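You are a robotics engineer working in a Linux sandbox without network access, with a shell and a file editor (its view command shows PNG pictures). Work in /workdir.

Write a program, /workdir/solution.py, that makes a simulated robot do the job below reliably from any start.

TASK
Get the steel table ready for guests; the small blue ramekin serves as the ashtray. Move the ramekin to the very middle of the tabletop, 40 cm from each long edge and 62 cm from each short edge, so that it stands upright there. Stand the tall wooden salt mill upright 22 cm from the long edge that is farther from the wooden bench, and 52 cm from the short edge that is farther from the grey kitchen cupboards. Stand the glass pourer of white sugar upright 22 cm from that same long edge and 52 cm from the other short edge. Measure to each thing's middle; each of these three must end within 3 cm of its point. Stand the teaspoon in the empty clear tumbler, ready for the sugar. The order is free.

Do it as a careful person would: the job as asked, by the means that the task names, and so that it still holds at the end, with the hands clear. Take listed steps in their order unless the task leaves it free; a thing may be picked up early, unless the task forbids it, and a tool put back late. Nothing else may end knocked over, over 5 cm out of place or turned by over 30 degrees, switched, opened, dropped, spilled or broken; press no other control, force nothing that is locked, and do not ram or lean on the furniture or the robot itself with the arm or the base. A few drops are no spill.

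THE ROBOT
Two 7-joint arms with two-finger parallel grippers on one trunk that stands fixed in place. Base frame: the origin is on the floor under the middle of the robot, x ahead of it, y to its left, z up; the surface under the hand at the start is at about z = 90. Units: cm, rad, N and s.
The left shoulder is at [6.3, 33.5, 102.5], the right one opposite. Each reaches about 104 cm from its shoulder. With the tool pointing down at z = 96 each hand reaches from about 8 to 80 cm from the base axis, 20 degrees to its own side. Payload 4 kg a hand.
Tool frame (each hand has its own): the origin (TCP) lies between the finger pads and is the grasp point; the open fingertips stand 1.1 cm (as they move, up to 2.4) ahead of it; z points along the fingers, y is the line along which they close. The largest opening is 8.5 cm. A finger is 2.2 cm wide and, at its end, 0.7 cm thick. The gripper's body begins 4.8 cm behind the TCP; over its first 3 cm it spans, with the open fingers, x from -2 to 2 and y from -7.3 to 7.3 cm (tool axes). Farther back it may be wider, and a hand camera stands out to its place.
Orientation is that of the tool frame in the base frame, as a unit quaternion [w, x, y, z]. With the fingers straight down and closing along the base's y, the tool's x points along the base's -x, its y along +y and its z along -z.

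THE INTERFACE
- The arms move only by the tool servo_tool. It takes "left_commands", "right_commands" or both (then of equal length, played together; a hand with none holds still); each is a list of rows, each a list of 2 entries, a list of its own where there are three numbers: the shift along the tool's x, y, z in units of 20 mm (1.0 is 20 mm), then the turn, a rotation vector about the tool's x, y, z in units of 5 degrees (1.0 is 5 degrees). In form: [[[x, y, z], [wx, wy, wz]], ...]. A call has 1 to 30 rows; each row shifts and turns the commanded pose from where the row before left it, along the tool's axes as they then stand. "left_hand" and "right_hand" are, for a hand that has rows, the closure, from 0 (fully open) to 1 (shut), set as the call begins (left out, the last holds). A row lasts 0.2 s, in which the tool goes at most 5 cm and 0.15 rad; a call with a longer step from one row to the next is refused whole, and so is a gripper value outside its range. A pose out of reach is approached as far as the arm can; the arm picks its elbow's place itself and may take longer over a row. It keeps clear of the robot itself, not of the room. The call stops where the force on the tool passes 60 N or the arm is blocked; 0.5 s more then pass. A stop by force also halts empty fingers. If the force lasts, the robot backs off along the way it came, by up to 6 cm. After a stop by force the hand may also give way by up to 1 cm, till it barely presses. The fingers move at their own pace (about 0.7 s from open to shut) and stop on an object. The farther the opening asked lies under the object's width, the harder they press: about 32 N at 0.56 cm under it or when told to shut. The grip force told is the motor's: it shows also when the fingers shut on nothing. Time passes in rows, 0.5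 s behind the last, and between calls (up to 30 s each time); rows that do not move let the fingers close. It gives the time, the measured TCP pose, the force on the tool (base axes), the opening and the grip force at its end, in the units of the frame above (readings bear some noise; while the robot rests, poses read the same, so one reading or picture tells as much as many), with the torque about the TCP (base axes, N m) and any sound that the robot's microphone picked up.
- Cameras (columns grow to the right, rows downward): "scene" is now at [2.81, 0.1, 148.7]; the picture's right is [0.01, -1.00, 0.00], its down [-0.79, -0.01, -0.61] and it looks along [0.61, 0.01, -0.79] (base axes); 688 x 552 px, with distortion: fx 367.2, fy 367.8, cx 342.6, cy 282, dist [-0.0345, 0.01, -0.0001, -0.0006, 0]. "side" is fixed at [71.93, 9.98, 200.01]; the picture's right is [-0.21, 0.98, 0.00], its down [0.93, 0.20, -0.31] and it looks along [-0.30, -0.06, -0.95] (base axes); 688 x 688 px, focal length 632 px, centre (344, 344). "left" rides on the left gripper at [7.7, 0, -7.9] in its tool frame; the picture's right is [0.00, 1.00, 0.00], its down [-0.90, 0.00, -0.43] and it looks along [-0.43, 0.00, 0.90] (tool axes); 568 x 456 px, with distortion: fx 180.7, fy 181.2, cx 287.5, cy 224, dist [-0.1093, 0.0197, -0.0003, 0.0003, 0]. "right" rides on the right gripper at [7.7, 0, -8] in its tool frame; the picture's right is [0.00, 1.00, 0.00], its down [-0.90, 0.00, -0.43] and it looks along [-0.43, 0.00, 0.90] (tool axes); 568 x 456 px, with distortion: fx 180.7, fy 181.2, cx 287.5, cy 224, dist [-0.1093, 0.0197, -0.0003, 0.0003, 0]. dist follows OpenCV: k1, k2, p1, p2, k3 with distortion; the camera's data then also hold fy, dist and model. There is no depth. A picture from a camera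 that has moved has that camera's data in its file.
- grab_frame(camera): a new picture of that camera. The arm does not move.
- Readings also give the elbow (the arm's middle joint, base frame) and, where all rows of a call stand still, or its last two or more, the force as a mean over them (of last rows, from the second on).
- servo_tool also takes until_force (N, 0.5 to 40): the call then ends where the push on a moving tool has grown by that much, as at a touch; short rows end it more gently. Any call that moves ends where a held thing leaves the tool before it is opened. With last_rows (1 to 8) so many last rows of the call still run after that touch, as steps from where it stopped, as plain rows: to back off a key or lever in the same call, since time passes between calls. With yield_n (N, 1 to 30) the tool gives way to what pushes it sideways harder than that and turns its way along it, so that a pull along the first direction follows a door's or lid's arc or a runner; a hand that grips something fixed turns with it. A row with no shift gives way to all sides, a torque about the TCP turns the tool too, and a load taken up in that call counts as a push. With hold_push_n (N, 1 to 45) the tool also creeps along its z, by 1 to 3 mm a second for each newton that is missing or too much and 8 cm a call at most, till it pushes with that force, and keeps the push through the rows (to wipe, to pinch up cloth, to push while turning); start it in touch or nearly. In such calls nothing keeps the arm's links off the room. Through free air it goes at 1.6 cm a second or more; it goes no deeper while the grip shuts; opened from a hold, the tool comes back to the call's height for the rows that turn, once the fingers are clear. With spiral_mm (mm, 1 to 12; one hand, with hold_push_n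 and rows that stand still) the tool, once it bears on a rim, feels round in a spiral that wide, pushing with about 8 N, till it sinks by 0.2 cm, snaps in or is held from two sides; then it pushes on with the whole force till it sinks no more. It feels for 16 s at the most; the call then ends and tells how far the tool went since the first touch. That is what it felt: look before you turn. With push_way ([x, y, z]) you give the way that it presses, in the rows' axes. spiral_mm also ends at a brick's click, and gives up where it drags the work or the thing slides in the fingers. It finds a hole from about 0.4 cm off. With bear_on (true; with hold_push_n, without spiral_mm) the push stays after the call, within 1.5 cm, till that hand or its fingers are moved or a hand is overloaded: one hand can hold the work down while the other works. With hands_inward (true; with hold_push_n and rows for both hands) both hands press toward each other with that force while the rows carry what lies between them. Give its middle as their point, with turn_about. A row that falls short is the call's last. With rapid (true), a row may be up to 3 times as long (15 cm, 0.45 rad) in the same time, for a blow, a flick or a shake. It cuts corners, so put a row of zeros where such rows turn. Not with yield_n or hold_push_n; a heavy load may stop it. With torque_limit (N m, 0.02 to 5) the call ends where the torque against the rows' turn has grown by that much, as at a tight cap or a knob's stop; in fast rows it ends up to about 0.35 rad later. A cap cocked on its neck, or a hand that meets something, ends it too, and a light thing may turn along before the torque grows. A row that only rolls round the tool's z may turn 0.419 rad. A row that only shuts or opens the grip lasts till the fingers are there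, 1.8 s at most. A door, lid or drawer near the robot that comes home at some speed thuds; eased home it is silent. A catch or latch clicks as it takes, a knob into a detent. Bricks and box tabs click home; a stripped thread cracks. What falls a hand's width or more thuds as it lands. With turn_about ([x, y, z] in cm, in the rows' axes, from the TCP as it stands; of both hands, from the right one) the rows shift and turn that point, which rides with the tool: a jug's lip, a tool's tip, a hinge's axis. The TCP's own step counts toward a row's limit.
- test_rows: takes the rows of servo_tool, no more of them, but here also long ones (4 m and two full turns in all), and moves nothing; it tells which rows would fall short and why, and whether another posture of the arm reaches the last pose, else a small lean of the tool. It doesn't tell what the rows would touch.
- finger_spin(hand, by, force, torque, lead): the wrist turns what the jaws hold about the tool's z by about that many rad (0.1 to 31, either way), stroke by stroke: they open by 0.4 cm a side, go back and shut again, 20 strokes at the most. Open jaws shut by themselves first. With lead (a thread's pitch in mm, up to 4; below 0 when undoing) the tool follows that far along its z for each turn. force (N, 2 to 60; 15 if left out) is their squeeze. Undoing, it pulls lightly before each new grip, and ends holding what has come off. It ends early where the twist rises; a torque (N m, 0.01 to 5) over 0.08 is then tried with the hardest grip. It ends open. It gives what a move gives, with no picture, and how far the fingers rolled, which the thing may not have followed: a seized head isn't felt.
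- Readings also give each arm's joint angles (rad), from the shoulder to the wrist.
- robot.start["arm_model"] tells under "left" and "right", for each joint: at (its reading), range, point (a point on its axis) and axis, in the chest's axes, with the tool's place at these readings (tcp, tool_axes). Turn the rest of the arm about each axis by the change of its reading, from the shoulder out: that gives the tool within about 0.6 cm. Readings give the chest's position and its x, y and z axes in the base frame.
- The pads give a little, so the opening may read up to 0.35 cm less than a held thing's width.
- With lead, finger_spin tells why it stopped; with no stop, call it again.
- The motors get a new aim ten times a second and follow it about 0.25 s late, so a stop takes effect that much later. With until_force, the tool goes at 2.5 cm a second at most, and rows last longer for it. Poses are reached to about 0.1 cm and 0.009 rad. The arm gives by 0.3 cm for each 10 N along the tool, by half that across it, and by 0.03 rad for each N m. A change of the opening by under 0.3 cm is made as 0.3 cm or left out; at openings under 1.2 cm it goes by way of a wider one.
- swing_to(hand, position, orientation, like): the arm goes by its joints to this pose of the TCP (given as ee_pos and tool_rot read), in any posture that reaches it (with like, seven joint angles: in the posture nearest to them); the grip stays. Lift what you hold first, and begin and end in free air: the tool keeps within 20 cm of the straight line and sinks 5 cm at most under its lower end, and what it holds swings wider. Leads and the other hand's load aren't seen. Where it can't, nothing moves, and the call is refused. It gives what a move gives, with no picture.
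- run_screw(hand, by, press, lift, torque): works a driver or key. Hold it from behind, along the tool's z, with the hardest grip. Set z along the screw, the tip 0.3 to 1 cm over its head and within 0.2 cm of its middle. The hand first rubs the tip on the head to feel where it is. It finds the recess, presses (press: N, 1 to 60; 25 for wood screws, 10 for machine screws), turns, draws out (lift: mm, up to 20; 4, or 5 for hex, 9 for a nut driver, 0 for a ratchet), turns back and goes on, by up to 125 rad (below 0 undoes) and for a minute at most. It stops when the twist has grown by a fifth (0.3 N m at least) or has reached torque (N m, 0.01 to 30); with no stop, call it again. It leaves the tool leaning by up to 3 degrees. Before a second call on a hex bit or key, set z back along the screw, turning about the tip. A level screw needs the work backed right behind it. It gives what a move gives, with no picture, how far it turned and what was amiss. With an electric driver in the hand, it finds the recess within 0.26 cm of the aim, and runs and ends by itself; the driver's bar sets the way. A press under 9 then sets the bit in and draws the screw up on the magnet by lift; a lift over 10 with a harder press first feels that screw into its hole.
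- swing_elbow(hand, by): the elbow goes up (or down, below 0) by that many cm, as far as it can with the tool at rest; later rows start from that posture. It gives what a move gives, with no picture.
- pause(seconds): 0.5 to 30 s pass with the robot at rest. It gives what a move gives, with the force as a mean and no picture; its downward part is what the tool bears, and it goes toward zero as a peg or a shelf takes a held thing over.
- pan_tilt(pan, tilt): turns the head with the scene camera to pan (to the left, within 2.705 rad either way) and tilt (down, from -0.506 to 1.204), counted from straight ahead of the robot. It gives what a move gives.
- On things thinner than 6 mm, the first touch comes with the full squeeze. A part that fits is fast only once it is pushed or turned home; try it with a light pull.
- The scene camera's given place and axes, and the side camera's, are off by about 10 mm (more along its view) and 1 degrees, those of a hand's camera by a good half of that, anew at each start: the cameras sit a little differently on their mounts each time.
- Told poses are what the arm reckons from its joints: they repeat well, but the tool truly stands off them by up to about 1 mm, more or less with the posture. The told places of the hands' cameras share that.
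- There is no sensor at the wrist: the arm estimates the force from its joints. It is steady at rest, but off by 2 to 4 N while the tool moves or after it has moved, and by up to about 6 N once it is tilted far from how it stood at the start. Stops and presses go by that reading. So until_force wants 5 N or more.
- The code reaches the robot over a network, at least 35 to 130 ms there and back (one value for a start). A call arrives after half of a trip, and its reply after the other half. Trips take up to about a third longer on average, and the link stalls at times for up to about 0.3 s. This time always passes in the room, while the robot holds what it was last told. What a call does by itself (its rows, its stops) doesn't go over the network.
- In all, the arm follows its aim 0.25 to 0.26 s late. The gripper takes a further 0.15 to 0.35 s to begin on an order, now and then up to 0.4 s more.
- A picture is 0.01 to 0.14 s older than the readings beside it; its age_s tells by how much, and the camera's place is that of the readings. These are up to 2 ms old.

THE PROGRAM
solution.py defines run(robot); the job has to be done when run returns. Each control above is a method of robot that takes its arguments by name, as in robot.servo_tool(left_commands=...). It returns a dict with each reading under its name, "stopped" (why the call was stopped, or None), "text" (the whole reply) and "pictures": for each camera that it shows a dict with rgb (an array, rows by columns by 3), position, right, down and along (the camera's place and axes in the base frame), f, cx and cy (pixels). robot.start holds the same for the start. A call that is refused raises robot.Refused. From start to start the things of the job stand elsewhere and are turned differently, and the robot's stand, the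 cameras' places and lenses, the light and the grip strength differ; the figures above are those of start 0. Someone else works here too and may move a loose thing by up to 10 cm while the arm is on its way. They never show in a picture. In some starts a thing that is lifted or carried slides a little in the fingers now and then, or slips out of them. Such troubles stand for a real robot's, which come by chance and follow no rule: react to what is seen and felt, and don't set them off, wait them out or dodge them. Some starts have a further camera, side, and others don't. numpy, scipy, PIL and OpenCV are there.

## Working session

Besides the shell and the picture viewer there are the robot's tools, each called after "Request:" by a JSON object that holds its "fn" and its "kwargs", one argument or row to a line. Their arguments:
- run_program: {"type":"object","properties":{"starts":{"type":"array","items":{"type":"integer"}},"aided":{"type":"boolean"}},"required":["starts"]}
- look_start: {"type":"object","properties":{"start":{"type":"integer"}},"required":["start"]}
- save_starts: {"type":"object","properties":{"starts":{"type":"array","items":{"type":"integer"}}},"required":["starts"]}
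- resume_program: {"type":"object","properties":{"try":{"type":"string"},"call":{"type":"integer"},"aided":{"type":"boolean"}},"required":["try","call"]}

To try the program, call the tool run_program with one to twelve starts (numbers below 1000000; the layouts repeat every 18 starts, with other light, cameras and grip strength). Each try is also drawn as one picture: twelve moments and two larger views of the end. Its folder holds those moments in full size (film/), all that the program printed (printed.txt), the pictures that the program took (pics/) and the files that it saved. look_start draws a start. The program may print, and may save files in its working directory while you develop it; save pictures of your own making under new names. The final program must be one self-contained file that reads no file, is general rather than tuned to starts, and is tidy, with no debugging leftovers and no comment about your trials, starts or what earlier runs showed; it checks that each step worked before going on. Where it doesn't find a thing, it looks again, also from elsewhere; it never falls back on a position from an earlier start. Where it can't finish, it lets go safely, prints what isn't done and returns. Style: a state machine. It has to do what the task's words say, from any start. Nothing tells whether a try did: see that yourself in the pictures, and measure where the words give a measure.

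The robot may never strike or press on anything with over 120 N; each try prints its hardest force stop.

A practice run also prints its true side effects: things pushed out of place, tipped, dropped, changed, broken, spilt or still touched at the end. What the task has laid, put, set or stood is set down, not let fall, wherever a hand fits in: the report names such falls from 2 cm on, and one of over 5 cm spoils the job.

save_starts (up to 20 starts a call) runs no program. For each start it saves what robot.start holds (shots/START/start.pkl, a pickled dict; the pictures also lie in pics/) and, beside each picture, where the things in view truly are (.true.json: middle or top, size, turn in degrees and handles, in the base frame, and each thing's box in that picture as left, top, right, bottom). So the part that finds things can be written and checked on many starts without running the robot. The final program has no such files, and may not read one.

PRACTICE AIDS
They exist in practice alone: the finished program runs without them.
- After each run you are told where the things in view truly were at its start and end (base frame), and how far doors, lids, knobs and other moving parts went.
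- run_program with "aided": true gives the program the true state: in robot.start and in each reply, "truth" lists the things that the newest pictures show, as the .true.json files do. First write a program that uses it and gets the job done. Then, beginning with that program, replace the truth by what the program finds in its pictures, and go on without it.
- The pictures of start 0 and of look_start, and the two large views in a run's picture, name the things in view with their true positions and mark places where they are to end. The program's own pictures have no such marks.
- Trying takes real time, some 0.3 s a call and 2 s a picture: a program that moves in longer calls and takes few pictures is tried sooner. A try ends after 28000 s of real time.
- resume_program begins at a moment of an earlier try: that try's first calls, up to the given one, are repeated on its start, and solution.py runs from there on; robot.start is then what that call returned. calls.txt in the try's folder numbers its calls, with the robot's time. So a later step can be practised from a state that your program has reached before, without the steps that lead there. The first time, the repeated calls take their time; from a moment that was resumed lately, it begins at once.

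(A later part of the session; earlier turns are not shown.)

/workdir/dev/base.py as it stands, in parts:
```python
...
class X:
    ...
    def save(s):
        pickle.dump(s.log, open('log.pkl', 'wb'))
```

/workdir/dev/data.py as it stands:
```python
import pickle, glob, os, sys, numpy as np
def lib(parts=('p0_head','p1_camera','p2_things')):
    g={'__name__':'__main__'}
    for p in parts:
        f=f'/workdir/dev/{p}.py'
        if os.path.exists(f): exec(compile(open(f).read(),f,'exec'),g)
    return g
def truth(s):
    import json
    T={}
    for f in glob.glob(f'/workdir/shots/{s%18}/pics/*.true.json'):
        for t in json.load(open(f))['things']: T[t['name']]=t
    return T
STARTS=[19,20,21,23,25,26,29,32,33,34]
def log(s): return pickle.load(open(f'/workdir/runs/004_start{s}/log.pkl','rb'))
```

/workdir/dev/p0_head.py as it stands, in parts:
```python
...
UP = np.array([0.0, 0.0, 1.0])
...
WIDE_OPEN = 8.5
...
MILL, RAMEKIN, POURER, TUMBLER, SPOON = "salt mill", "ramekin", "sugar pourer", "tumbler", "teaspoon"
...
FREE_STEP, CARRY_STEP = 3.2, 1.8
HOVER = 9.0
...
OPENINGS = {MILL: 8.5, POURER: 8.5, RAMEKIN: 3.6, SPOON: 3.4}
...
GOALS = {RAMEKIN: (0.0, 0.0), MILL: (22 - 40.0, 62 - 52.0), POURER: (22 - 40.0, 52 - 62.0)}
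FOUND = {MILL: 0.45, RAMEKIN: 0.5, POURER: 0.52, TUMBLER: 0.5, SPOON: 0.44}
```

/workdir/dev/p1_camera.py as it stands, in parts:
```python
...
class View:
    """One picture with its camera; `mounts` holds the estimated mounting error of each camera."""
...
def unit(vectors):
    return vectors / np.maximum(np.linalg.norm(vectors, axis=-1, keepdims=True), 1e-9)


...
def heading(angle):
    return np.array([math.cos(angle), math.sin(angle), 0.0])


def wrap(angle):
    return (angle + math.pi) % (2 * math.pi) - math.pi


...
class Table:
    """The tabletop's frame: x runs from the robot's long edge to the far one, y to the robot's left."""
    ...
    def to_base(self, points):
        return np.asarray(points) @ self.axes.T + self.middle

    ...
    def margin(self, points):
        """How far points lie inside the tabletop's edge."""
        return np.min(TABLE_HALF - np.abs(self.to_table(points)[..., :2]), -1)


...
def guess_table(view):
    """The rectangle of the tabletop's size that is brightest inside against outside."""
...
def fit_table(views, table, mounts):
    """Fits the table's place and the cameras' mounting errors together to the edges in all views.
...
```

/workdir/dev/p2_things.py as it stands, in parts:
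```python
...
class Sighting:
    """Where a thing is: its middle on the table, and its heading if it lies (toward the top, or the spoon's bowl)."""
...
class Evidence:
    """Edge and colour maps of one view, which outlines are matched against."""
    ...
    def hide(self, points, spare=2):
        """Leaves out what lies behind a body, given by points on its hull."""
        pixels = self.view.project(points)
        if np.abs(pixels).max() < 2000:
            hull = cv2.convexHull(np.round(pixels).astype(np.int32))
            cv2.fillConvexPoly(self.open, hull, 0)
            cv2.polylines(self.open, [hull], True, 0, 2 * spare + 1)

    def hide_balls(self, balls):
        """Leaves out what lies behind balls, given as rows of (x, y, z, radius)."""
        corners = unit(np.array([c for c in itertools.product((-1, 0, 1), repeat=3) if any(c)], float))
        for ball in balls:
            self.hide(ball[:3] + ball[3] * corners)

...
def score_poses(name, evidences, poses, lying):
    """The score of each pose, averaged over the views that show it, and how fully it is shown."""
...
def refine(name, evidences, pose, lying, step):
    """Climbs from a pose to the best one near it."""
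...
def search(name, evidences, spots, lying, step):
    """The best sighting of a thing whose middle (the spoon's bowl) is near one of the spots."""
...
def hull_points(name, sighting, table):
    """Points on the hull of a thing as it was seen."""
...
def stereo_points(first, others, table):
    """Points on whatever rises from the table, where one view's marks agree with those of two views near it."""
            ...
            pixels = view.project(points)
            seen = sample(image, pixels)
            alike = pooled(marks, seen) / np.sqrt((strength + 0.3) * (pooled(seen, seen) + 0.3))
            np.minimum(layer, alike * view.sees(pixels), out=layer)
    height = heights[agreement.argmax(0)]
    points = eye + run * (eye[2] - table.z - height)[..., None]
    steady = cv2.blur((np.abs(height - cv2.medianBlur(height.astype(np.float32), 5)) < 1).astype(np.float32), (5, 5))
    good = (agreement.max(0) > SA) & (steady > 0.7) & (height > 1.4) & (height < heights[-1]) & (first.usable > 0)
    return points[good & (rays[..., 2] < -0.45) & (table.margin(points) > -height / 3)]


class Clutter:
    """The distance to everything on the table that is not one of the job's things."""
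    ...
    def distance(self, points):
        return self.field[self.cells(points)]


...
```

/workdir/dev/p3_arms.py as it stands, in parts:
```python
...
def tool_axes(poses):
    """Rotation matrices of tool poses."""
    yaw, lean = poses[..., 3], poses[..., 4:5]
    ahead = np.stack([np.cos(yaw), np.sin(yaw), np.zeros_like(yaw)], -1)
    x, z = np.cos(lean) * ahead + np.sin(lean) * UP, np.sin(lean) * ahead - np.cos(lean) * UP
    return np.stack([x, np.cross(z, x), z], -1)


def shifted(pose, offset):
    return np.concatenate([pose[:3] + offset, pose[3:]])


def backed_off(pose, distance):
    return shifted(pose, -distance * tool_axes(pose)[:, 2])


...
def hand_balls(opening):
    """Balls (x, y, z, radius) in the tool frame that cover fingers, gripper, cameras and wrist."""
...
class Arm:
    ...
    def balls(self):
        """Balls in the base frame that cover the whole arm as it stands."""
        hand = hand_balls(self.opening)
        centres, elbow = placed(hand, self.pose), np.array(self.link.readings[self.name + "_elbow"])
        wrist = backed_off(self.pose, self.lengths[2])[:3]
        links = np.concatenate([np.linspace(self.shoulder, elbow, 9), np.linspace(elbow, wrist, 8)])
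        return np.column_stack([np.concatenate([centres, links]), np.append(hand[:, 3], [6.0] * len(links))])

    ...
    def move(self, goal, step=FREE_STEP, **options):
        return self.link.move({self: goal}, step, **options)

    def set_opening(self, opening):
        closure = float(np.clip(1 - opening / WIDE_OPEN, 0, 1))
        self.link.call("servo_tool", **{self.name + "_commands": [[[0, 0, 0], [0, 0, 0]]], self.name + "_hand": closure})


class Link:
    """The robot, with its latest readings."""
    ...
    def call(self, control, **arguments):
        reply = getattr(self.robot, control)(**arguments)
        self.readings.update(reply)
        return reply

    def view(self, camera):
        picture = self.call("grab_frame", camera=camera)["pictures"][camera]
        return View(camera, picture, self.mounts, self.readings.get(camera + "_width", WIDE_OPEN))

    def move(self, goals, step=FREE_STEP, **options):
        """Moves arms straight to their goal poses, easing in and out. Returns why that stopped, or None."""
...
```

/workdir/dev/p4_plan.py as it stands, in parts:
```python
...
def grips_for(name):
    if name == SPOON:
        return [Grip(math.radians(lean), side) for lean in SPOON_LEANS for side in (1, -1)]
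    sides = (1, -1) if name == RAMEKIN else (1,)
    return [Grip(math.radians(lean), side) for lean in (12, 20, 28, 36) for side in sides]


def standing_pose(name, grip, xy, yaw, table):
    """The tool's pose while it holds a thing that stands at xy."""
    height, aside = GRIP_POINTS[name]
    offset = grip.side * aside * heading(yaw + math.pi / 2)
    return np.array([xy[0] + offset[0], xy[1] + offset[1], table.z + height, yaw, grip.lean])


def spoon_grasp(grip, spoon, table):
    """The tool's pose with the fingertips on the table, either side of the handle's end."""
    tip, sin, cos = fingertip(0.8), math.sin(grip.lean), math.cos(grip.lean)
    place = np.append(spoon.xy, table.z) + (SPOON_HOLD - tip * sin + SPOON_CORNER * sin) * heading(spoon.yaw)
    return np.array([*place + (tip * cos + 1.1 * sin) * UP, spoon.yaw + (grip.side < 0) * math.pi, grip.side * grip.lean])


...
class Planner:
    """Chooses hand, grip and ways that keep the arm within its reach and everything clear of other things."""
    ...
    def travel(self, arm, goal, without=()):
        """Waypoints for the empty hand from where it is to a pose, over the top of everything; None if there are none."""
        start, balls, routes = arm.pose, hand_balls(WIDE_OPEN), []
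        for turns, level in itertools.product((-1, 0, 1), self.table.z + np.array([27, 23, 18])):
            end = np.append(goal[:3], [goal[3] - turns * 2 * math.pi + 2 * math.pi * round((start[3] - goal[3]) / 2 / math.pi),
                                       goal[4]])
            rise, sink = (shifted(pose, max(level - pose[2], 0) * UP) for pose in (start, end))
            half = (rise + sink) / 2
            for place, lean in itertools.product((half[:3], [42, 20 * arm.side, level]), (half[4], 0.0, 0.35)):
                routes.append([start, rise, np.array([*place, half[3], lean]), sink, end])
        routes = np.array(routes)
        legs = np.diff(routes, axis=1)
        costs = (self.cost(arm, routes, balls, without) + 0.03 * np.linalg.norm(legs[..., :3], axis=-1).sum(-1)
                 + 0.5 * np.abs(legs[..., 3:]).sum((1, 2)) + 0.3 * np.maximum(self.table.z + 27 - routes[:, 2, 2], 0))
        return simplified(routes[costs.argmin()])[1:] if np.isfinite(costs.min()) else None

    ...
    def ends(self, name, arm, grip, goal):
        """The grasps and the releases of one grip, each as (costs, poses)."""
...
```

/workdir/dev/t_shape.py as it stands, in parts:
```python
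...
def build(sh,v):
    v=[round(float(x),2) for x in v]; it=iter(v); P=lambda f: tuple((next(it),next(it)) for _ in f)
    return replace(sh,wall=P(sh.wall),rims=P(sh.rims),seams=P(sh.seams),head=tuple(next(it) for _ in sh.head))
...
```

```bash
cd /workdir/dev; python3 - <<'EOF'
s=open('p4_plan.py').read()
a=s.index("        start, balls, routes = arm.pose"); b=s.index("        routes = np.array(routes)\n        legs")
s=s[:a]+'''        start, balls, routes = arm.pose, hand_balls(WIDE_OPEN), []
        for turns, level, eased in itertools.product((-1, 0, 1), self.table.z + np.array([27, 23, 18]), (0, 1)):
            end = np.array([*goal[:3], start[3] + wrap(goal[3] - start[3]) + turns * 2 * math.pi, goal[4]])
            rise, sink = (shifted(pose, max(level - pose[2], 0) * UP) for pose in (start, end))
            for pose in (rise, sink)[:2 * eased]:
                pose[4] += 0.3 * unit(pose[:2] - arm.shoulder[:2]) @ heading(pose[3])[:2]
            half = (rise + sink) / 2
            for place, lean in itertools.product((half[:3], [42, 20 * arm.side, level]), (half[4], 0.0, 0.35, -0.35)):
                routes.append([start, rise, np.array([*place, half[3], lean]), sink, end])
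'''+s[b:]
open('p4_plan.py','w').write(s)
EOF
cat > p5_job.py <<'EOF'


# ---------------------------------------------------------------- the job

class State(Enum):
    MEASURE = auto()
    SURVEY = auto()
    LOOK_AGAIN = auto()
    CHOOSE = auto()
    APPROACH = auto()
    AIM = auto()
    GRIP = auto()
    CARRY = auto()
    SET_DOWN = auto()
    WITHDRAW = auto()
    FINISH = auto()
    END = auto()


class Job:
    """The state machine; each state's method does one step, checks it and returns the next state."""

    def __init__(self, robot):
        self.link = Link(robot)
        self.arms = self.link.arms
        self.table = self.cloud = self.clutter = self.plan = None
        self.things, self.spoon_home = {}, False
        self.tries = dict.fromkeys((RAMEKIN, SPOON, MILL, POURER), 0)
        self.extra_looks = 0

    def run(self):
        state = State.MEASURE
        for _ in range(400):
            if state is State.END:
                return
            debug(self, state)
            state = getattr(self, state.name.lower())()

    # -- seeing

    def evidence(self, view):
        evidence = Evidence(view, self.table)
        for arm in self.arms:
            if arm.name != view.camera:
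                evidence.hide_balls(arm.balls())
        return evidence

    def update(self, evidences, skip=()):
        """Brings every thing's sighting up to date; forgets those that are plainly gone."""
        for name in (MILL, RAMEKIN, POURER, TUMBLER, SPOON):
            if name in skip or (name == SPOON and self.spoon_home):
                continue
            sighting = self.locate(name, evidences)
            debug(self, name, sighting)
            if sighting is None:
                self.things.pop(name, None)
                continue
            self.things[name] = sighting
            if name != TUMBLER:
                for evidence in evidences:
                    evidence.hide(hull_points(name, sighting, self.table))

    def locate(self, name, evidences):
        known, shown = self.things.get(name), 1.0
        if known:
            shown = score_poses(name, evidences, known.pose[None], known.lying)[1][0]
            near = refine(name, evidences, known.pose, known.lying, 0.4)
            if near.score > FOUND[name]:
                return near
        spots = np.stack(np.meshgrid(np.arange(-39.5, 30, 0.6), np.arange(-61.5, 62, 0.6), [0.0]), -1).reshape(-1, 3)
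        spots = self.table.to_base(spots)
        if self.clutter:
            spots = spots[self.clutter.distance(spots + UP) > 0]
        if shown < 1:
            spots = spots[np.linalg.norm(spots[:, :2] - known.xy, axis=1) < 16]
        found = search(name, evidences, spots[:, :2], name == SPOON, 0.6)[0]
        if found.score > FOUND[name]:
            return found
        if known and (shown < 1 or near.score > 0.7 * FOUND[name]):
            return known
        return None

    def goal(self, name):
        return self.things[TUMBLER].xy if name == SPOON else self.table.to_base([*GOALS[name], 0])[:2]

    def is_done(self, name, tolerance):
        if name == SPOON:
            return self.spoon_home
        sighting = self.things.get(name)
        return bool(sighting and not sighting.lying and np.linalg.norm(sighting.xy - self.goal(name)) < tolerance)

    def planner(self, least_gap=0.6):
        return Planner(self.table, self.things, self.clutter, self.spoon_home, least_gap)

    # -- moving

    def travel(self, arm, goal):
        route = self.planner(-1.0).travel(arm, goal)
        if route is None:
            route = [shifted(arm.pose, max(self.table.z + 27 - arm.pose[2], 0) * UP), goal]
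        return self.follow(arm, route)

    def follow(self, arm, route, step=FREE_STEP):
        for pose in route:
            stopped = arm.move(pose, step)
            debug(self, "move", pose, stopped)
            if stopped:
                return stopped
        return None

    def both(self, x, y, z, yaw, lean):
        return self.link.move({arm: np.array([x, y * arm.side, z, yaw * arm.side, lean]) for arm in self.arms})

    # -- states

    def measure(self):
        link = self.link
        views = [View(arm.name, link.robot.start["pictures"][arm.name], link.mounts) for arm in self.arms]
        for stop in SURVEY_STOPS:
            self.both(*stop)
            views += [link.view(arm.name) for arm in self.arms]
        link.move({arm: arm.park for arm in self.arms})
        link.call("pan_tilt", pan=0.0, tilt=0.9)
        views.append(link.view("scene"))
        self.table, confirmed = fit_table(views, guess_table(views[-1]), link.mounts)
        debug(self, "table", self.table.middle, self.table.yaw, confirmed, link.mounts)
        self.cloud = np.concatenate([stereo_points(views[4 + k], [views[6 + k], views[8 + k]], self.table) for k in (0, 1)])
        self.update([self.evidence(views[-1])])
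        return State.CHOOSE

    def survey(self):
        for arm in self.arms:
            if np.linalg.norm(arm.pose[:3] - arm.park[:3]) > 3:
                self.travel(arm, arm.park)
        self.update([self.evidence(self.link.view("scene"))])
        return State.CHOOSE

    def look_again(self):
        return State.FINISH

    def choose(self):
        if len(self.things) + self.spoon_home < 5:
            return State.LOOK_AGAIN
        if self.clutter is None:
            self.clutter = Clutter(self.cloud, self.things, self.table)
        waiting = [name for name, tries in self.tries.items() if tries < 4 and not self.is_done(name, 1.6)]
        for least_gap in (0.6, -0.5):
            plans = []
            for name in waiting:
                plan = self.planner(least_gap).plan(name, self.goal(name), self.arms)
                plans += [plan] if plan else []
                if plan and plan.cost < 20:
                    break
            if plans:
                self.plan = min(plans, key=lambda p: p.cost)
                self.tries[self.plan.name] += 1
                debug(self, self.plan)
                return State.APPROACH
        return State.FINISH

    def approach(self):
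        return State.SURVEY if self.follow(self.plan.arm, self.plan.approach) else State.AIM

    def aim(self):
        plan, arm = self.plan, self.plan.arm
        before = self.things[plan.name]
        close = self.evidence(self.link.view(arm.name))
        sighting = self.locate(plan.name, [close])
        debug(self, "close", sighting)
        if sighting is None:
            return State.SURVEY
        self.things[plan.name] = sighting
        if np.linalg.norm(sighting.xy - before.xy) > 1.5:
            return State.SURVEY
        if plan.name == SPOON:
            grasp = spoon_grasp(plan.grip, sighting, self.table)
            plan.grasp = np.append(grasp[:3], [plan.grasp[3] + wrap(grasp[3] - plan.grasp[3]), grasp[4]])
        else:
            plan.grasp = standing_pose(plan.name, plan.grip, sighting.xy, plan.grasp[3], self.table)
        return State.GRIP

    def grip(self):
        plan, arm = self.plan, self.plan.arm
        arm.set_opening(OPENINGS[plan.name])
        if plan.name == SPOON:
            arm.move(shifted(plan.grasp, 1.0 * UP), 1.0)
            stopped = arm.move(shifted(plan.grasp, -0.8 * UP), 0.12, until_force=6)
            debug(self, "touch", plan.grasp, stopped)
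            self.link.call("pause", seconds=0.5)
            debug(self, "rest")
        else:
            arm.move(backed_off(plan.grasp, 6.0))
            stopped = arm.move(plan.grasp, 0.5, until_force=9)
            debug(self, "down", plan.grasp, stopped)
        self.link.view(arm.name)
        arm.set_opening(0)
        debug(self, "shut")
        self.link.view(arm.name)
        return State.CARRY

    def carry(self):
        plan, arm = self.plan, self.plan.arm
        stopped = self.follow(arm, plan.carry, CARRY_STEP)
        self.link.view(arm.name)
        self.link.view("scene")
        if stopped:
            return State.WITHDRAW
        return State.SET_DOWN

    def set_down(self):
        plan, arm = self.plan, self.plan.arm
        if plan.name == SPOON:
            stopped = arm.move(plan.release, 0.6)
            debug(self, "in", plan.release, stopped)
            stopped = arm.move(shifted(plan.release, -1.5 * UP), 0.15, until_force=5)
            self.link.view(arm.name)
            self.link.view("scene")
            self.spoon_home = True
            del self.things[SPOON]
        else:
            stopped = arm.move(shifted(plan.release, -0.4 * UP), 0.25, until_force=7)
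            self.things[plan.name] = Sighting(*plan.goal)
        debug(self, "set", plan.release, stopped)
        return State.WITHDRAW

    def withdraw(self):
        plan, arm = self.plan, self.plan.arm
        arm.set_opening(OPENINGS[plan.name])
        self.follow(arm, [backed_off(arm.pose, HOVER)], 1.5)
        arm.set_opening(WIDE_OPEN)
        self.update([self.evidence(self.link.view(arm.name))], skip=[n for n in self.things if n != plan.name])
        return State.SURVEY

    def finish(self):
        for name in self.tries:
            print(name, "done" if self.is_done(name, 2.5) else "not done")
        return State.END


def run(robot):
    Job(robot).run()
EOF
cat > debug.py <<'EOF'


def debug(job, *what):
    np.set_printoptions(precision=2, suppress=True, linewidth=220)
    def short(w):
        if isinstance(w, Sighting): return "(%.2f %.2f %.0f %s s%.2f)" % (w.x, w.y, math.degrees(w.yaw), "L" if w.lying else "", w.score)
        if isinstance(w, Plan): return "PLAN %s %s lean %.0f side %d cost %.1f grasp %s release %s carry %s" % (w.name, w.arm.name, math.degrees(w.grip.lean), w.grip.side, w.cost, w.grasp, w.release, [str(c) for c in w.carry])
        return str(w)
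    r = job.link.readings
    tail = ""
    if job.plan and isinstance(what[0], str) and what[0] not in (MILL, RAMEKIN, POURER, TUMBLER, SPOON):
        n = job.plan.arm.name
        tail = "| at %s F %s w %s g %s" % (job.plan.arm.pose, r[n + "_wrist_force"], r[n + "_width"], r[n + "_gripper_force"])
    extra = [l for l in r.get("text", "").split("\n") if "sound" in l or "heard" in l or "out of reach" in l]
    print("%6.1f" % r["time"], *[short(w) for w in what], tail, *extra)
EOF
cat >> p0_head.py <<'EOF'
SURVEY_STOPS = ((38, 30, 123, -math.pi / 2, 0.0), (44, 24, 126, 0.0, 0.56), (52, 29, 126, 0.0, 0.56), (40, 32, 126, 0.0, 0.56))


EOF
cat > build.sh <<'EOF'
#!/bin/bash
cd /workdir/dev
cat p0_head.py p1_camera.py p2_things.py p3_arms.py p4_plan.py p5_job.py > ../solution.py
if [ "$1" = final ]; then python3 strip.py; else cat debug.py >> ../solution.py; fi
python3 -m py_compile ../solution.py
EOF
chmod +x build.sh; ./build.sh; python3 t_plan.py "[3,14,17]"
```

```text
3 ram r l20/1 y45>45 up3 n3 c6 | sal l l28/1 y-45>-45 up3 n3 c5 | sug r l20/1 y90>90 up3 n3 c1 | STUCK ['teaspoon'] 1
14 ram r l20/1 y60>60 up3 n3 c8 | sal l l20/1 y-45>-45 up3 n2 c0 | sug l l20/1 y-90>-90 up3 n3 c13 | STUCK ['teaspoon'] 2
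17 ram r l28/1 y45>45 up3 n3 c7 | sal r l20/1 y45>45 up3 n2 c1 | sug l l20/1 y-75>-75 up3 n3 c16 | STUCK ['teaspoon'] 2
```

Request:
{"fn": "run_program", "kwargs": {
  "starts": [0]
}}

```text
start 0: the program ran to its end; ended at 142 s after 82 calls; force stops 0; side effects: none; picture: runs/005_start0/film.png
truly, at the start (base frame, cm): ramekin middle [52.1, 0.4, 92.3], turned -163.0 degrees; steel table top [70.0, 0.0, 90.0], turned -90.0 degrees; salt mill middle [54.5, -23.0, 99.0], turned -91.0 degrees; sugar pourer middle [38.0, 43.1, 96.7], turned -113.0 degrees; teaspoon middle [39.3, 6.2, 90.7], turned -51.0 degrees; tumbler middle [33.9, -33.3, 94.6], turned 171.0 degrees; basil sprig middle [61.2, 36.3, 99.7], turned -111.0 degrees; basil sprig middle [57.0, 42.6, 98.9], turned -85.0 degrees
truly, at the end (base frame, cm): ramekin middle [70.4, 0.7, 92.3], turned -142.0 degrees; steel table top [70.0, 0.0, 90.0], turned -90.0 degrees; salt mill middle [52.5, 10.0, 99.0], turned -87.0 degrees; sugar pourer middle [52.2, -9.6, 96.7], turned -113.0 degrees; teaspoon middle [39.3, 6.2, 90.7], turned -51.0 degrees; tumbler middle [33.9, -33.3, 94.6], turned 171.0 degrees; basil sprig middle [60.3, 45.4, 99.9], turned -103.0 degrees; basil sprig middle [57.0, 42.6, 98.9], turned -85.0 degrees
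truly, parts that move: kitchen scale tare button slides from 0 (shut) to 2 (open) mm: -0 at the start, -0 to -0 on the way, -0 at the end
.40 -33.20 0  s0.88) 
 102.9 teaspoon (39.84 6.22 -51 L s0.66) 
 102.9 State.CHOOSE 
 102.9 PLAN sugar pourer left lean 20 side 1 cost 8.0 grasp [ 38.34  43.27 101.15   0.     0.35] release [ 52.39  -9.71 101.15   0.     0.35] carry ['[ 38.34  43.27 104.15   0.     0.35]', '[ 42.4   14.29 104.15   0.     0.35]', '[ 52.39  -9.71 104.15   0.     0.35]'] 
 102.9 State.APPROACH 
 107.0 move [ 35.26  43.27 112.95   0.     0.35] None | at [ 35.3   43.21 112.94  -0.     0.35] F [0.0, -2.1, -0.6] w 8.53 g 0.0
 108.4 move [ 35.26  43.27 109.61   0.     0.35] None | at [ 35.25  43.29 109.55   0.     0.35] F [0.1, -0.9, 0.4] w 8.53 g 0.1
 108.4 State.AIM 
 108.4 close (38.19 43.12 0  s0.91) | at [ 35.25  43.29 109.55   0.     0.35] F [0.1, -0.9, 0.4] w 8.53 g 0.1
 108.4 State.GRIP 
 114.1 down [ 38.19  43.12 101.15   0.     0.35] None | at [ 38.16  43.06 101.2    0.     0.35] F [-1.3, -0.6, 1.0] w 8.53 g 0.0
 116.1 shut | at [ 38.17  43.07 101.21   0.     0.35] F [-1.8, -0.3, 0.5] w 5.89 g 31.5
 116.1 State.CARRY 
 117.6 move [ 38.34  43.27 104.15   0.     0.35] None | at [ 38.39  43.2  104.14   0.     0.35] F [0.3, 0.6, -5.4] w 5.89 g 31.4
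 122.1 move [ 42.4   14.29 104.15   0.     0.35] None | at [ 42.28  14.32 104.09   0.     0.34] F [1.1, 0.9, -3.8] w 5.89 g 31.2
 126.3 move [ 52.39  -9.71 104.15   0.     0.35] None | at [ 52.39  -9.66 104.14  -0.     0.35] F [0.3, -1.3, -4.8] w 5.89 g 32.0
 126.3 State.SET_DOWN 
 130.5 set [ 52.39  -9.71 101.15   0.     0.35] stopped in row 16 (left hand): the force on the tool changed by as much as was asked; the commanded pose now lies on the row's line, as far along as the tool got | at [ 52.41  -9.65 101.22   0.     0.35] F [0.0, -1.9, -2.6] w 5.89 g 31.5
 130.5 State.WITHDRAW 
 134.1 move [ 49.34  -9.65 109.7    0.     0.35] None | at [ 49.28  -9.72 109.67  -0.     0.35] F [-0.9, -0.7, 0.7] w 8.48 g 0.0
 134.9 sugar pourer (52.44 -9.51 0  s0.85) 
 134.9 State.SURVEY 
 136.5 move [ 49.28  -9.71 112.95  -0.     0.35] None | at [ 49.2   -9.67 113.07   0.     0.35] F [0.7, 0.0, -1.9] w 8.48 g 0.0
 142.3 move [ 25.    60.   122.     0.95   0.2 ] None | at [ 25.06  60.1  121.64   0.95   0.19] F [2.7, -0.7, 0.2] w 8.48 g 0.0
 142.3 salt mill (52.45 10.09 0  s0.78) 
 142.3 ramekin (70.79 0.93 0  s0.79) 
 142.3 sugar pourer (51.94 -9.31 0  s0.74) 
 142.3 tumbler (34.35 -33.20 0  s0.88) 
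 142.3 teaspoon (39.89 6.17 -51 L s0.63) 
 142.3 State.CHOOSE 
 142.3 State.FINISH 
ramekin done
teaspoon not done
salt mill done
sugar pourer done
```

```bash
cd /workdir/dev
grep -E "table|PLAN|shut|set |down|close" ../runs/005_start0/printed.txt | cut -c1-330 | head -14; ls ../runs/005_start0/pics | grep png | tr '\n' ' '; head -5 ../runs/005_start0/calls.txt | cut -c1-200
cat > replay.py <<'EOF'
from data import *; import json
from PIL import Image
ALL=('p0_head','p1_camera','p2_things','p3_arms','p4_plan','p5_job')
def pic(path):
    d=json.load(open(path[:-4]+'.json')); d['rgb']=np.array(Image.open(path).convert('RGB')); return d
def load_run(G,run):
    fs=[f for f in sorted(glob.glob(f'/workdir/runs/{run}/pics/*.png')) if 'side' not in f and not f.endswith('000_scene.png')]
    mounts={c:np.zeros(6) for c in ('left','right','scene')}
    V=[G['View'](f.split('_')[-1][:-4],pic(f),mounts) for f in fs[:11]]
    t,ok=G['fit_table'](V,G['guess_table'](V[10]),mounts)
    return fs,V,t,mounts
def things(G,s):
    T=truth(s); return {n:G['Sighting'](*T[n]['centre'][:2],np.radians(T[n]['yaw']),n=='teaspoon') for n in ('salt mill','ramekin','sugar pourer','tumbler','teaspoon')}
EOF
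cat > t_clut.py <<'EOF'
from replay import *; import time
G=lib(ALL); globals().update(G)
ims=[]
for run in sys.argv[1:]:
    fs,V,t,mounts=load_run(G,run); t0=time.time()
    cloud=np.concatenate([stereo_points(V[4+k],[V[6+k],V[8+k]],t) for k in (0,1)]); dt=time.time()-t0
    H=Clutter(cloud,things(G,int(run.split('start')[1])),t).heights
    im=cv2.applyColorMap((H*10).astype(np.uint8),cv2.COLORMAP_TURBO)[::-1,::-1,::-1].copy()
    im=cv2.resize(im,None,fx=2,fy=2,interpolation=0)
    cv2.circle(im,(155-41,111-7),24,(255,255,255)); cv2.circle(im,(155,111),9,(255,255,255)); cv2.rectangle(im,(31,31),(279,191),(255,255,255))
    ims.append(im); print(len(cloud),round(dt,1),end='; ')
while len(ims)%4 and len(ims)>4: ims.append(0*ims[0])
Image.fromarray(np.vstack([np.hstack(ims[i:i+4]) for i in range(0,len(ims),4)])).save('/tmp/a.png')
EOF
python3 t_clut.py 005_start0
```

```text
  18.6 table [70.39  0.28 89.95] -0.0005497953588989049 True {'left': array([ 0.17, -0.31, -1.31, -0.  , -0.  ,  0.01]), 'right': array([ 0.19,  0.18, -0.89, -0.  , -0.  , -0.  ]), 'scene': array([ 1.13,  0.51,  0.17,  0.01, -0.  , -0.01])} 
  18.6 PLAN ramekin right lean 20 side 1 cost 3.9 grasp [49.41  3.6  94.15  0.79  0.35] release [66.8   2.35 94.15  1.05  0.35] carry ['[49.41  3.6  97.15  0.79  0.35]', '[66.8   2.35 97.15  1.05  0.35]'] 
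  38.3 close (52.14 0.61 0  s0.93) | at [ 47.36   1.31 102.51   0.79   0.36] F [0.1, 1.1, 0.2] w 8.53 g 0.1
  44.5 down [49.21  3.55 94.15  0.79  0.35] None | at [49.26  3.51 94.11  0.79  0.36] F [-0.5, 0.4, -0.2] w 3.59 g 0.0
  46.0 shut | at [49.31  3.56 94.38  0.79  0.36] F [-1.7, -0.9, 1.8] w 0.81 g 31.9
  54.4 set [66.8   2.35 94.15  1.05  0.35] stopped in row 15 (right hand): the force on the tool changed by as much as was asked; the commanded pose now lies on the row's line, as far along as the tool got | at [66.85  2.39 94.48  1.04  0.35] F [-0.9, 0.9, -0.9] w 0.76 g 31.7
  70.6 PLAN salt mill right lean 20 side 1 cost 0.0 grasp [ 54.65 -22.81 105.15   0.52   0.35] release [ 52.4   10.29 105.15   0.52   0.35] carry ['[ 54.65 -22.81 108.15   0.52   0.35]', '[ 52.4   10.29 108.15   0.52   0.35]'] 
  76.0 close (54.55 -22.81 0  s0.84) | at [ 51.94 -24.36 113.48   0.52   0.35] F [-1.8, 0.6, 0.0] w 8.53 g 0.1
  81.5 down [ 54.55 -22.81 105.15   0.52   0.35] None | at [ 54.54 -22.82 105.12   0.52   0.35] F [0.9, 0.4, 0.7] w 8.53 g 0.0
  83.8 shut | at [ 54.53 -22.81 105.14   0.52   0.35] F [0.4, 0.6, 1.2] w 4.72 g 31.3
  92.7 set [ 52.4   10.29 105.15   0.52   0.35] stopped in row 6 (right hand): the force on the tool changed by as much as was asked; the commanded pose now lies on the row's line, as far along as the tool got | at [ 52.31  10.31 107.66   0.52   0.35] F [-0.2, 2.2, -0.2] w 4.72 g 31.8
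 102.9 PLAN sugar pourer left lean 20 side 1 cost 8.0 grasp [ 38.34  43.27 101.15   0.     0.35] release [ 52.39  -9.71 101.15   0.     0.35] carry ['[ 38.34  43.27 104.15   0.     0.35]', '[ 42.4   14.29 104.15   0.     0.35]', '[ 52.39  -9.71 104.15   0.     0.35]'] 
 108.4 close (38.19 43.12 0  s0.91) | at [ 35.25  43.29 109.55   0.     0.35] F [0.1, -0.9, 0.4] w 8.53 g 0.1
 114.1 down [ 38.19  43.12 101.15   0.     0.35] None | at [ 38.16  43.06 101.2    0.     0.35] F [-1.3, -0.6, 1.0] w 8.53 g 0.0
000_left.png 000_right.png 000_scene.png 000_side.png 002_left.png 003_right.png 007_left.png 008_right.png 010_left.png 011_right.png 013_left.png 014_right.png 018_scene.png 024_right.png 029_right.png 031_right.png 035_right.png 036_scene.png 042_right.png 049_scene.png 053_right.png 058_right.png 060_right.png 064_right.png 065_scene.png 071_right.png 074_scene.png 079_left.png 083_left.png 086_left.png 091_left.png 092_scene.png 098_left.png 102_scene.png 1 4.8 s servo_tool
2 4.9 s grab_frame
3 5.0 s grab_frame
4 10.0 s servo_tool
5 10.1 s grab_frame
47735 3.6; 
```

View /tmp/a.png

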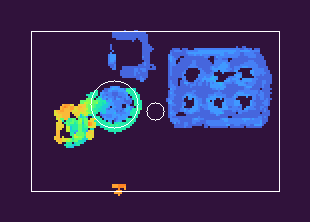

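```bash
cd /workdir/dev; grep -A9 -E "^ *83.8 shut" ../runs/005_start0/printed.txt | cut -c1-200; cat > crop.py <<'EOF'
import sys
from PIL import Image
run=sys.argv[1]; ims=[]
for f in sys.argv[2:]:
    im=Image.open(f'/workdir/runs/{run}/pics/{f}.png').convert('RGB')
    ims.append(im.resize((374,300)) if 'scene' in f else im.crop((137,130,437,410)).resize((321,300)))
W=Image.new('RGB',(min(4,len(ims))*374,300*((len(ims)+3)//4)))
for i,im in enumerate(ims): W.paste(im,(i%4*374,i//4*300))
W.save('/tmp/a.png')
EOF
python3 crop.py 005_start0 058_right 060_right 064_right 065_scene 029_right 031_right 083_left 086_left
```

```text
  83.8 shut | at [ 54.53 -22.81 105.14   0.52   0.35] F [0.4, 0.6, 1.2] w 4.72 g 31.3
  83.8 State.CARRY 
  85.8 move [ 54.65 -22.81 108.15   0.52   0.35] None | at [ 54.66 -22.83 108.15   0.52   0.35] F [-1.4, 1.1, -3.4] w 4.72 g 31.4
  90.6 move [ 52.4   10.29 108.15   0.52   0.35] None | at [ 52.3   10.27 108.12   0.53   0.35] F [-1.4, 1.3, -2.1] w 4.72 g 30.8
  90.6 State.SET_DOWN 
  92.7 set [ 52.4   10.29 105.15   0.52   0.35] stopped in row 6 (right hand): the force on the tool changed by as much as was asked; the commanded pose now lies on the row's line, as far along as the
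  92.7 State.WITHDRAW 
  96.3 move [ 49.61   8.75 116.1    0.52   0.35] None | at [ 49.68   8.78 116.09   0.52   0.35] F [-0.1, -0.1, -2.0] w 8.53 g 0.1
  97.1 salt mill (52.55 10.19 0  s0.84) 
  97.1 State.SURVEY 
```

View /tmp/a.png

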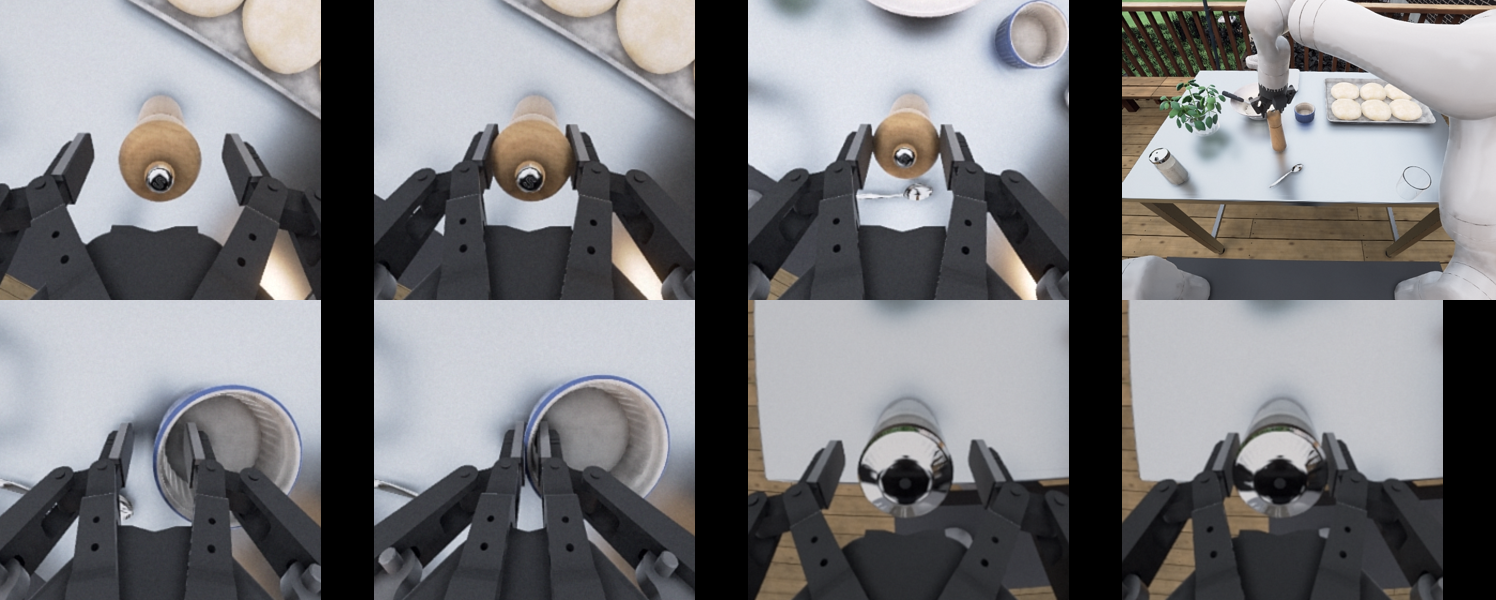

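```bash
cd /workdir/dev
python3 - <<'EOF'
s=open('p2_things.py').read()
s=s.replace('''    return points[good & (rays[..., 2] < -0.45) & (table.margin(points) > -height / 3)]''','''    leafy = first.rgb[..., 1] > 1.1 * np.maximum(first.rgb[..., 0], first.rgb[..., 2])
    over_table = table.margin(eye + run * (eye[2] - table.z)) > 2
    return points[good & (rays[..., 2] < -0.45) & (over_table | (leafy & (table.margin(points) > -height / 3)))]''')
open('p2_things.py','w').write(s)
EOF
cat > t_spoon.py <<'EOF'
from data import *; import time
G=lib(('p0_head','p1_camera','p2_things','p3_arms','p4_plan')); globals().update(G)
np.set_printoptions(precision=1,suppress=True,linewidth=200)
class Rb:
    Refused=RuntimeError
    def test_rows(s,**k): return {'text':''}
for s in eval(sys.argv[1]):
    T=truth(s); t=Table(*T['steel table']['top'][:2],0,90.)
    rb=Rb(); rb.start=pickle.load(open(f'/workdir/shots/{s%18}/start.pkl','rb')); link=Link(rb)
    for a in link.arms:
        q=Rotation.from_matrix(tool_axes(a.park)).as_quat(); link.readings[a.name+'_ee_pos']=a.park[:3]; link.readings[a.name+'_tool_rot']=[q[3],*q[:3]]; a.yaw=a.park[3]
    th={n:Sighting(*T[n]['centre'][:2],np.radians(T[n]['yaw']),n==SPOON) for n in (TUMBLER,SPOON)}
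    P=Planner(t,th,Clutter(np.array([[100,0,92.]]),{},t),False,0.6)
    for arm in link.arms[::-1]:
      for g in grips_for(SPOON):
        (gc,gs),(rc,rs)=P.ends(SPOON,arm,g,th[TUMBLER].xy)
        tr=P.travel(arm,backed_off(gs[0],HOVER))
        p=P.plan(SPOON,th[TUMBLER].xy,[arm],[g])
        if np.isfinite(rc).any(): print(s,arm.name,round(np.degrees(g.lean)),g.side,gc,round(rc.min(),1),np.isfinite(rc).sum(),tr is not None,p and round(p.cost))
EOF
python3 t_spoon.py "[0,3,14,17]"
```

```text
0 right 12 1 [0.] 0.0 20 True 6
0 right 12 -1 [0.] 0.8 20 True 7
0 right 24 1 [0.] 0.0 26 True 6
0 right 24 -1 [0.] 0.0 26 True 6
0 left 12 1 [0.] 0.0 16 True 6
0 left 12 -1 [4.] 0.0 16 True 16
0 left 24 1 [0.8] 0.0 14 True 8
0 left 24 -1 [1.6] 0.0 14 True 11
3 right 12 1 [inf] 0.0 23 False None
3 right 12 -1 [inf] 0.0 23 False None
3 right 24 1 [inf] 0.0 27 False None
3 right 24 -1 [inf] 0.0 28 False None
14 right 12 1 [5.6] 0.0 24 True None
14 right 12 -1 [4.6] 0.0 24 True 8
14 right 24 1 [inf] 0.0 25 False None
14 right 24 -1 [inf] 0.0 26 False None
17 right 12 1 [4.1] 0.0 24 False None
17 right 12 -1 [4.1] 0.0 24 False None
17 right 24 1 [inf] 0.0 24 False None
17 right 24 -1 [inf] 0.0 25 False None
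```

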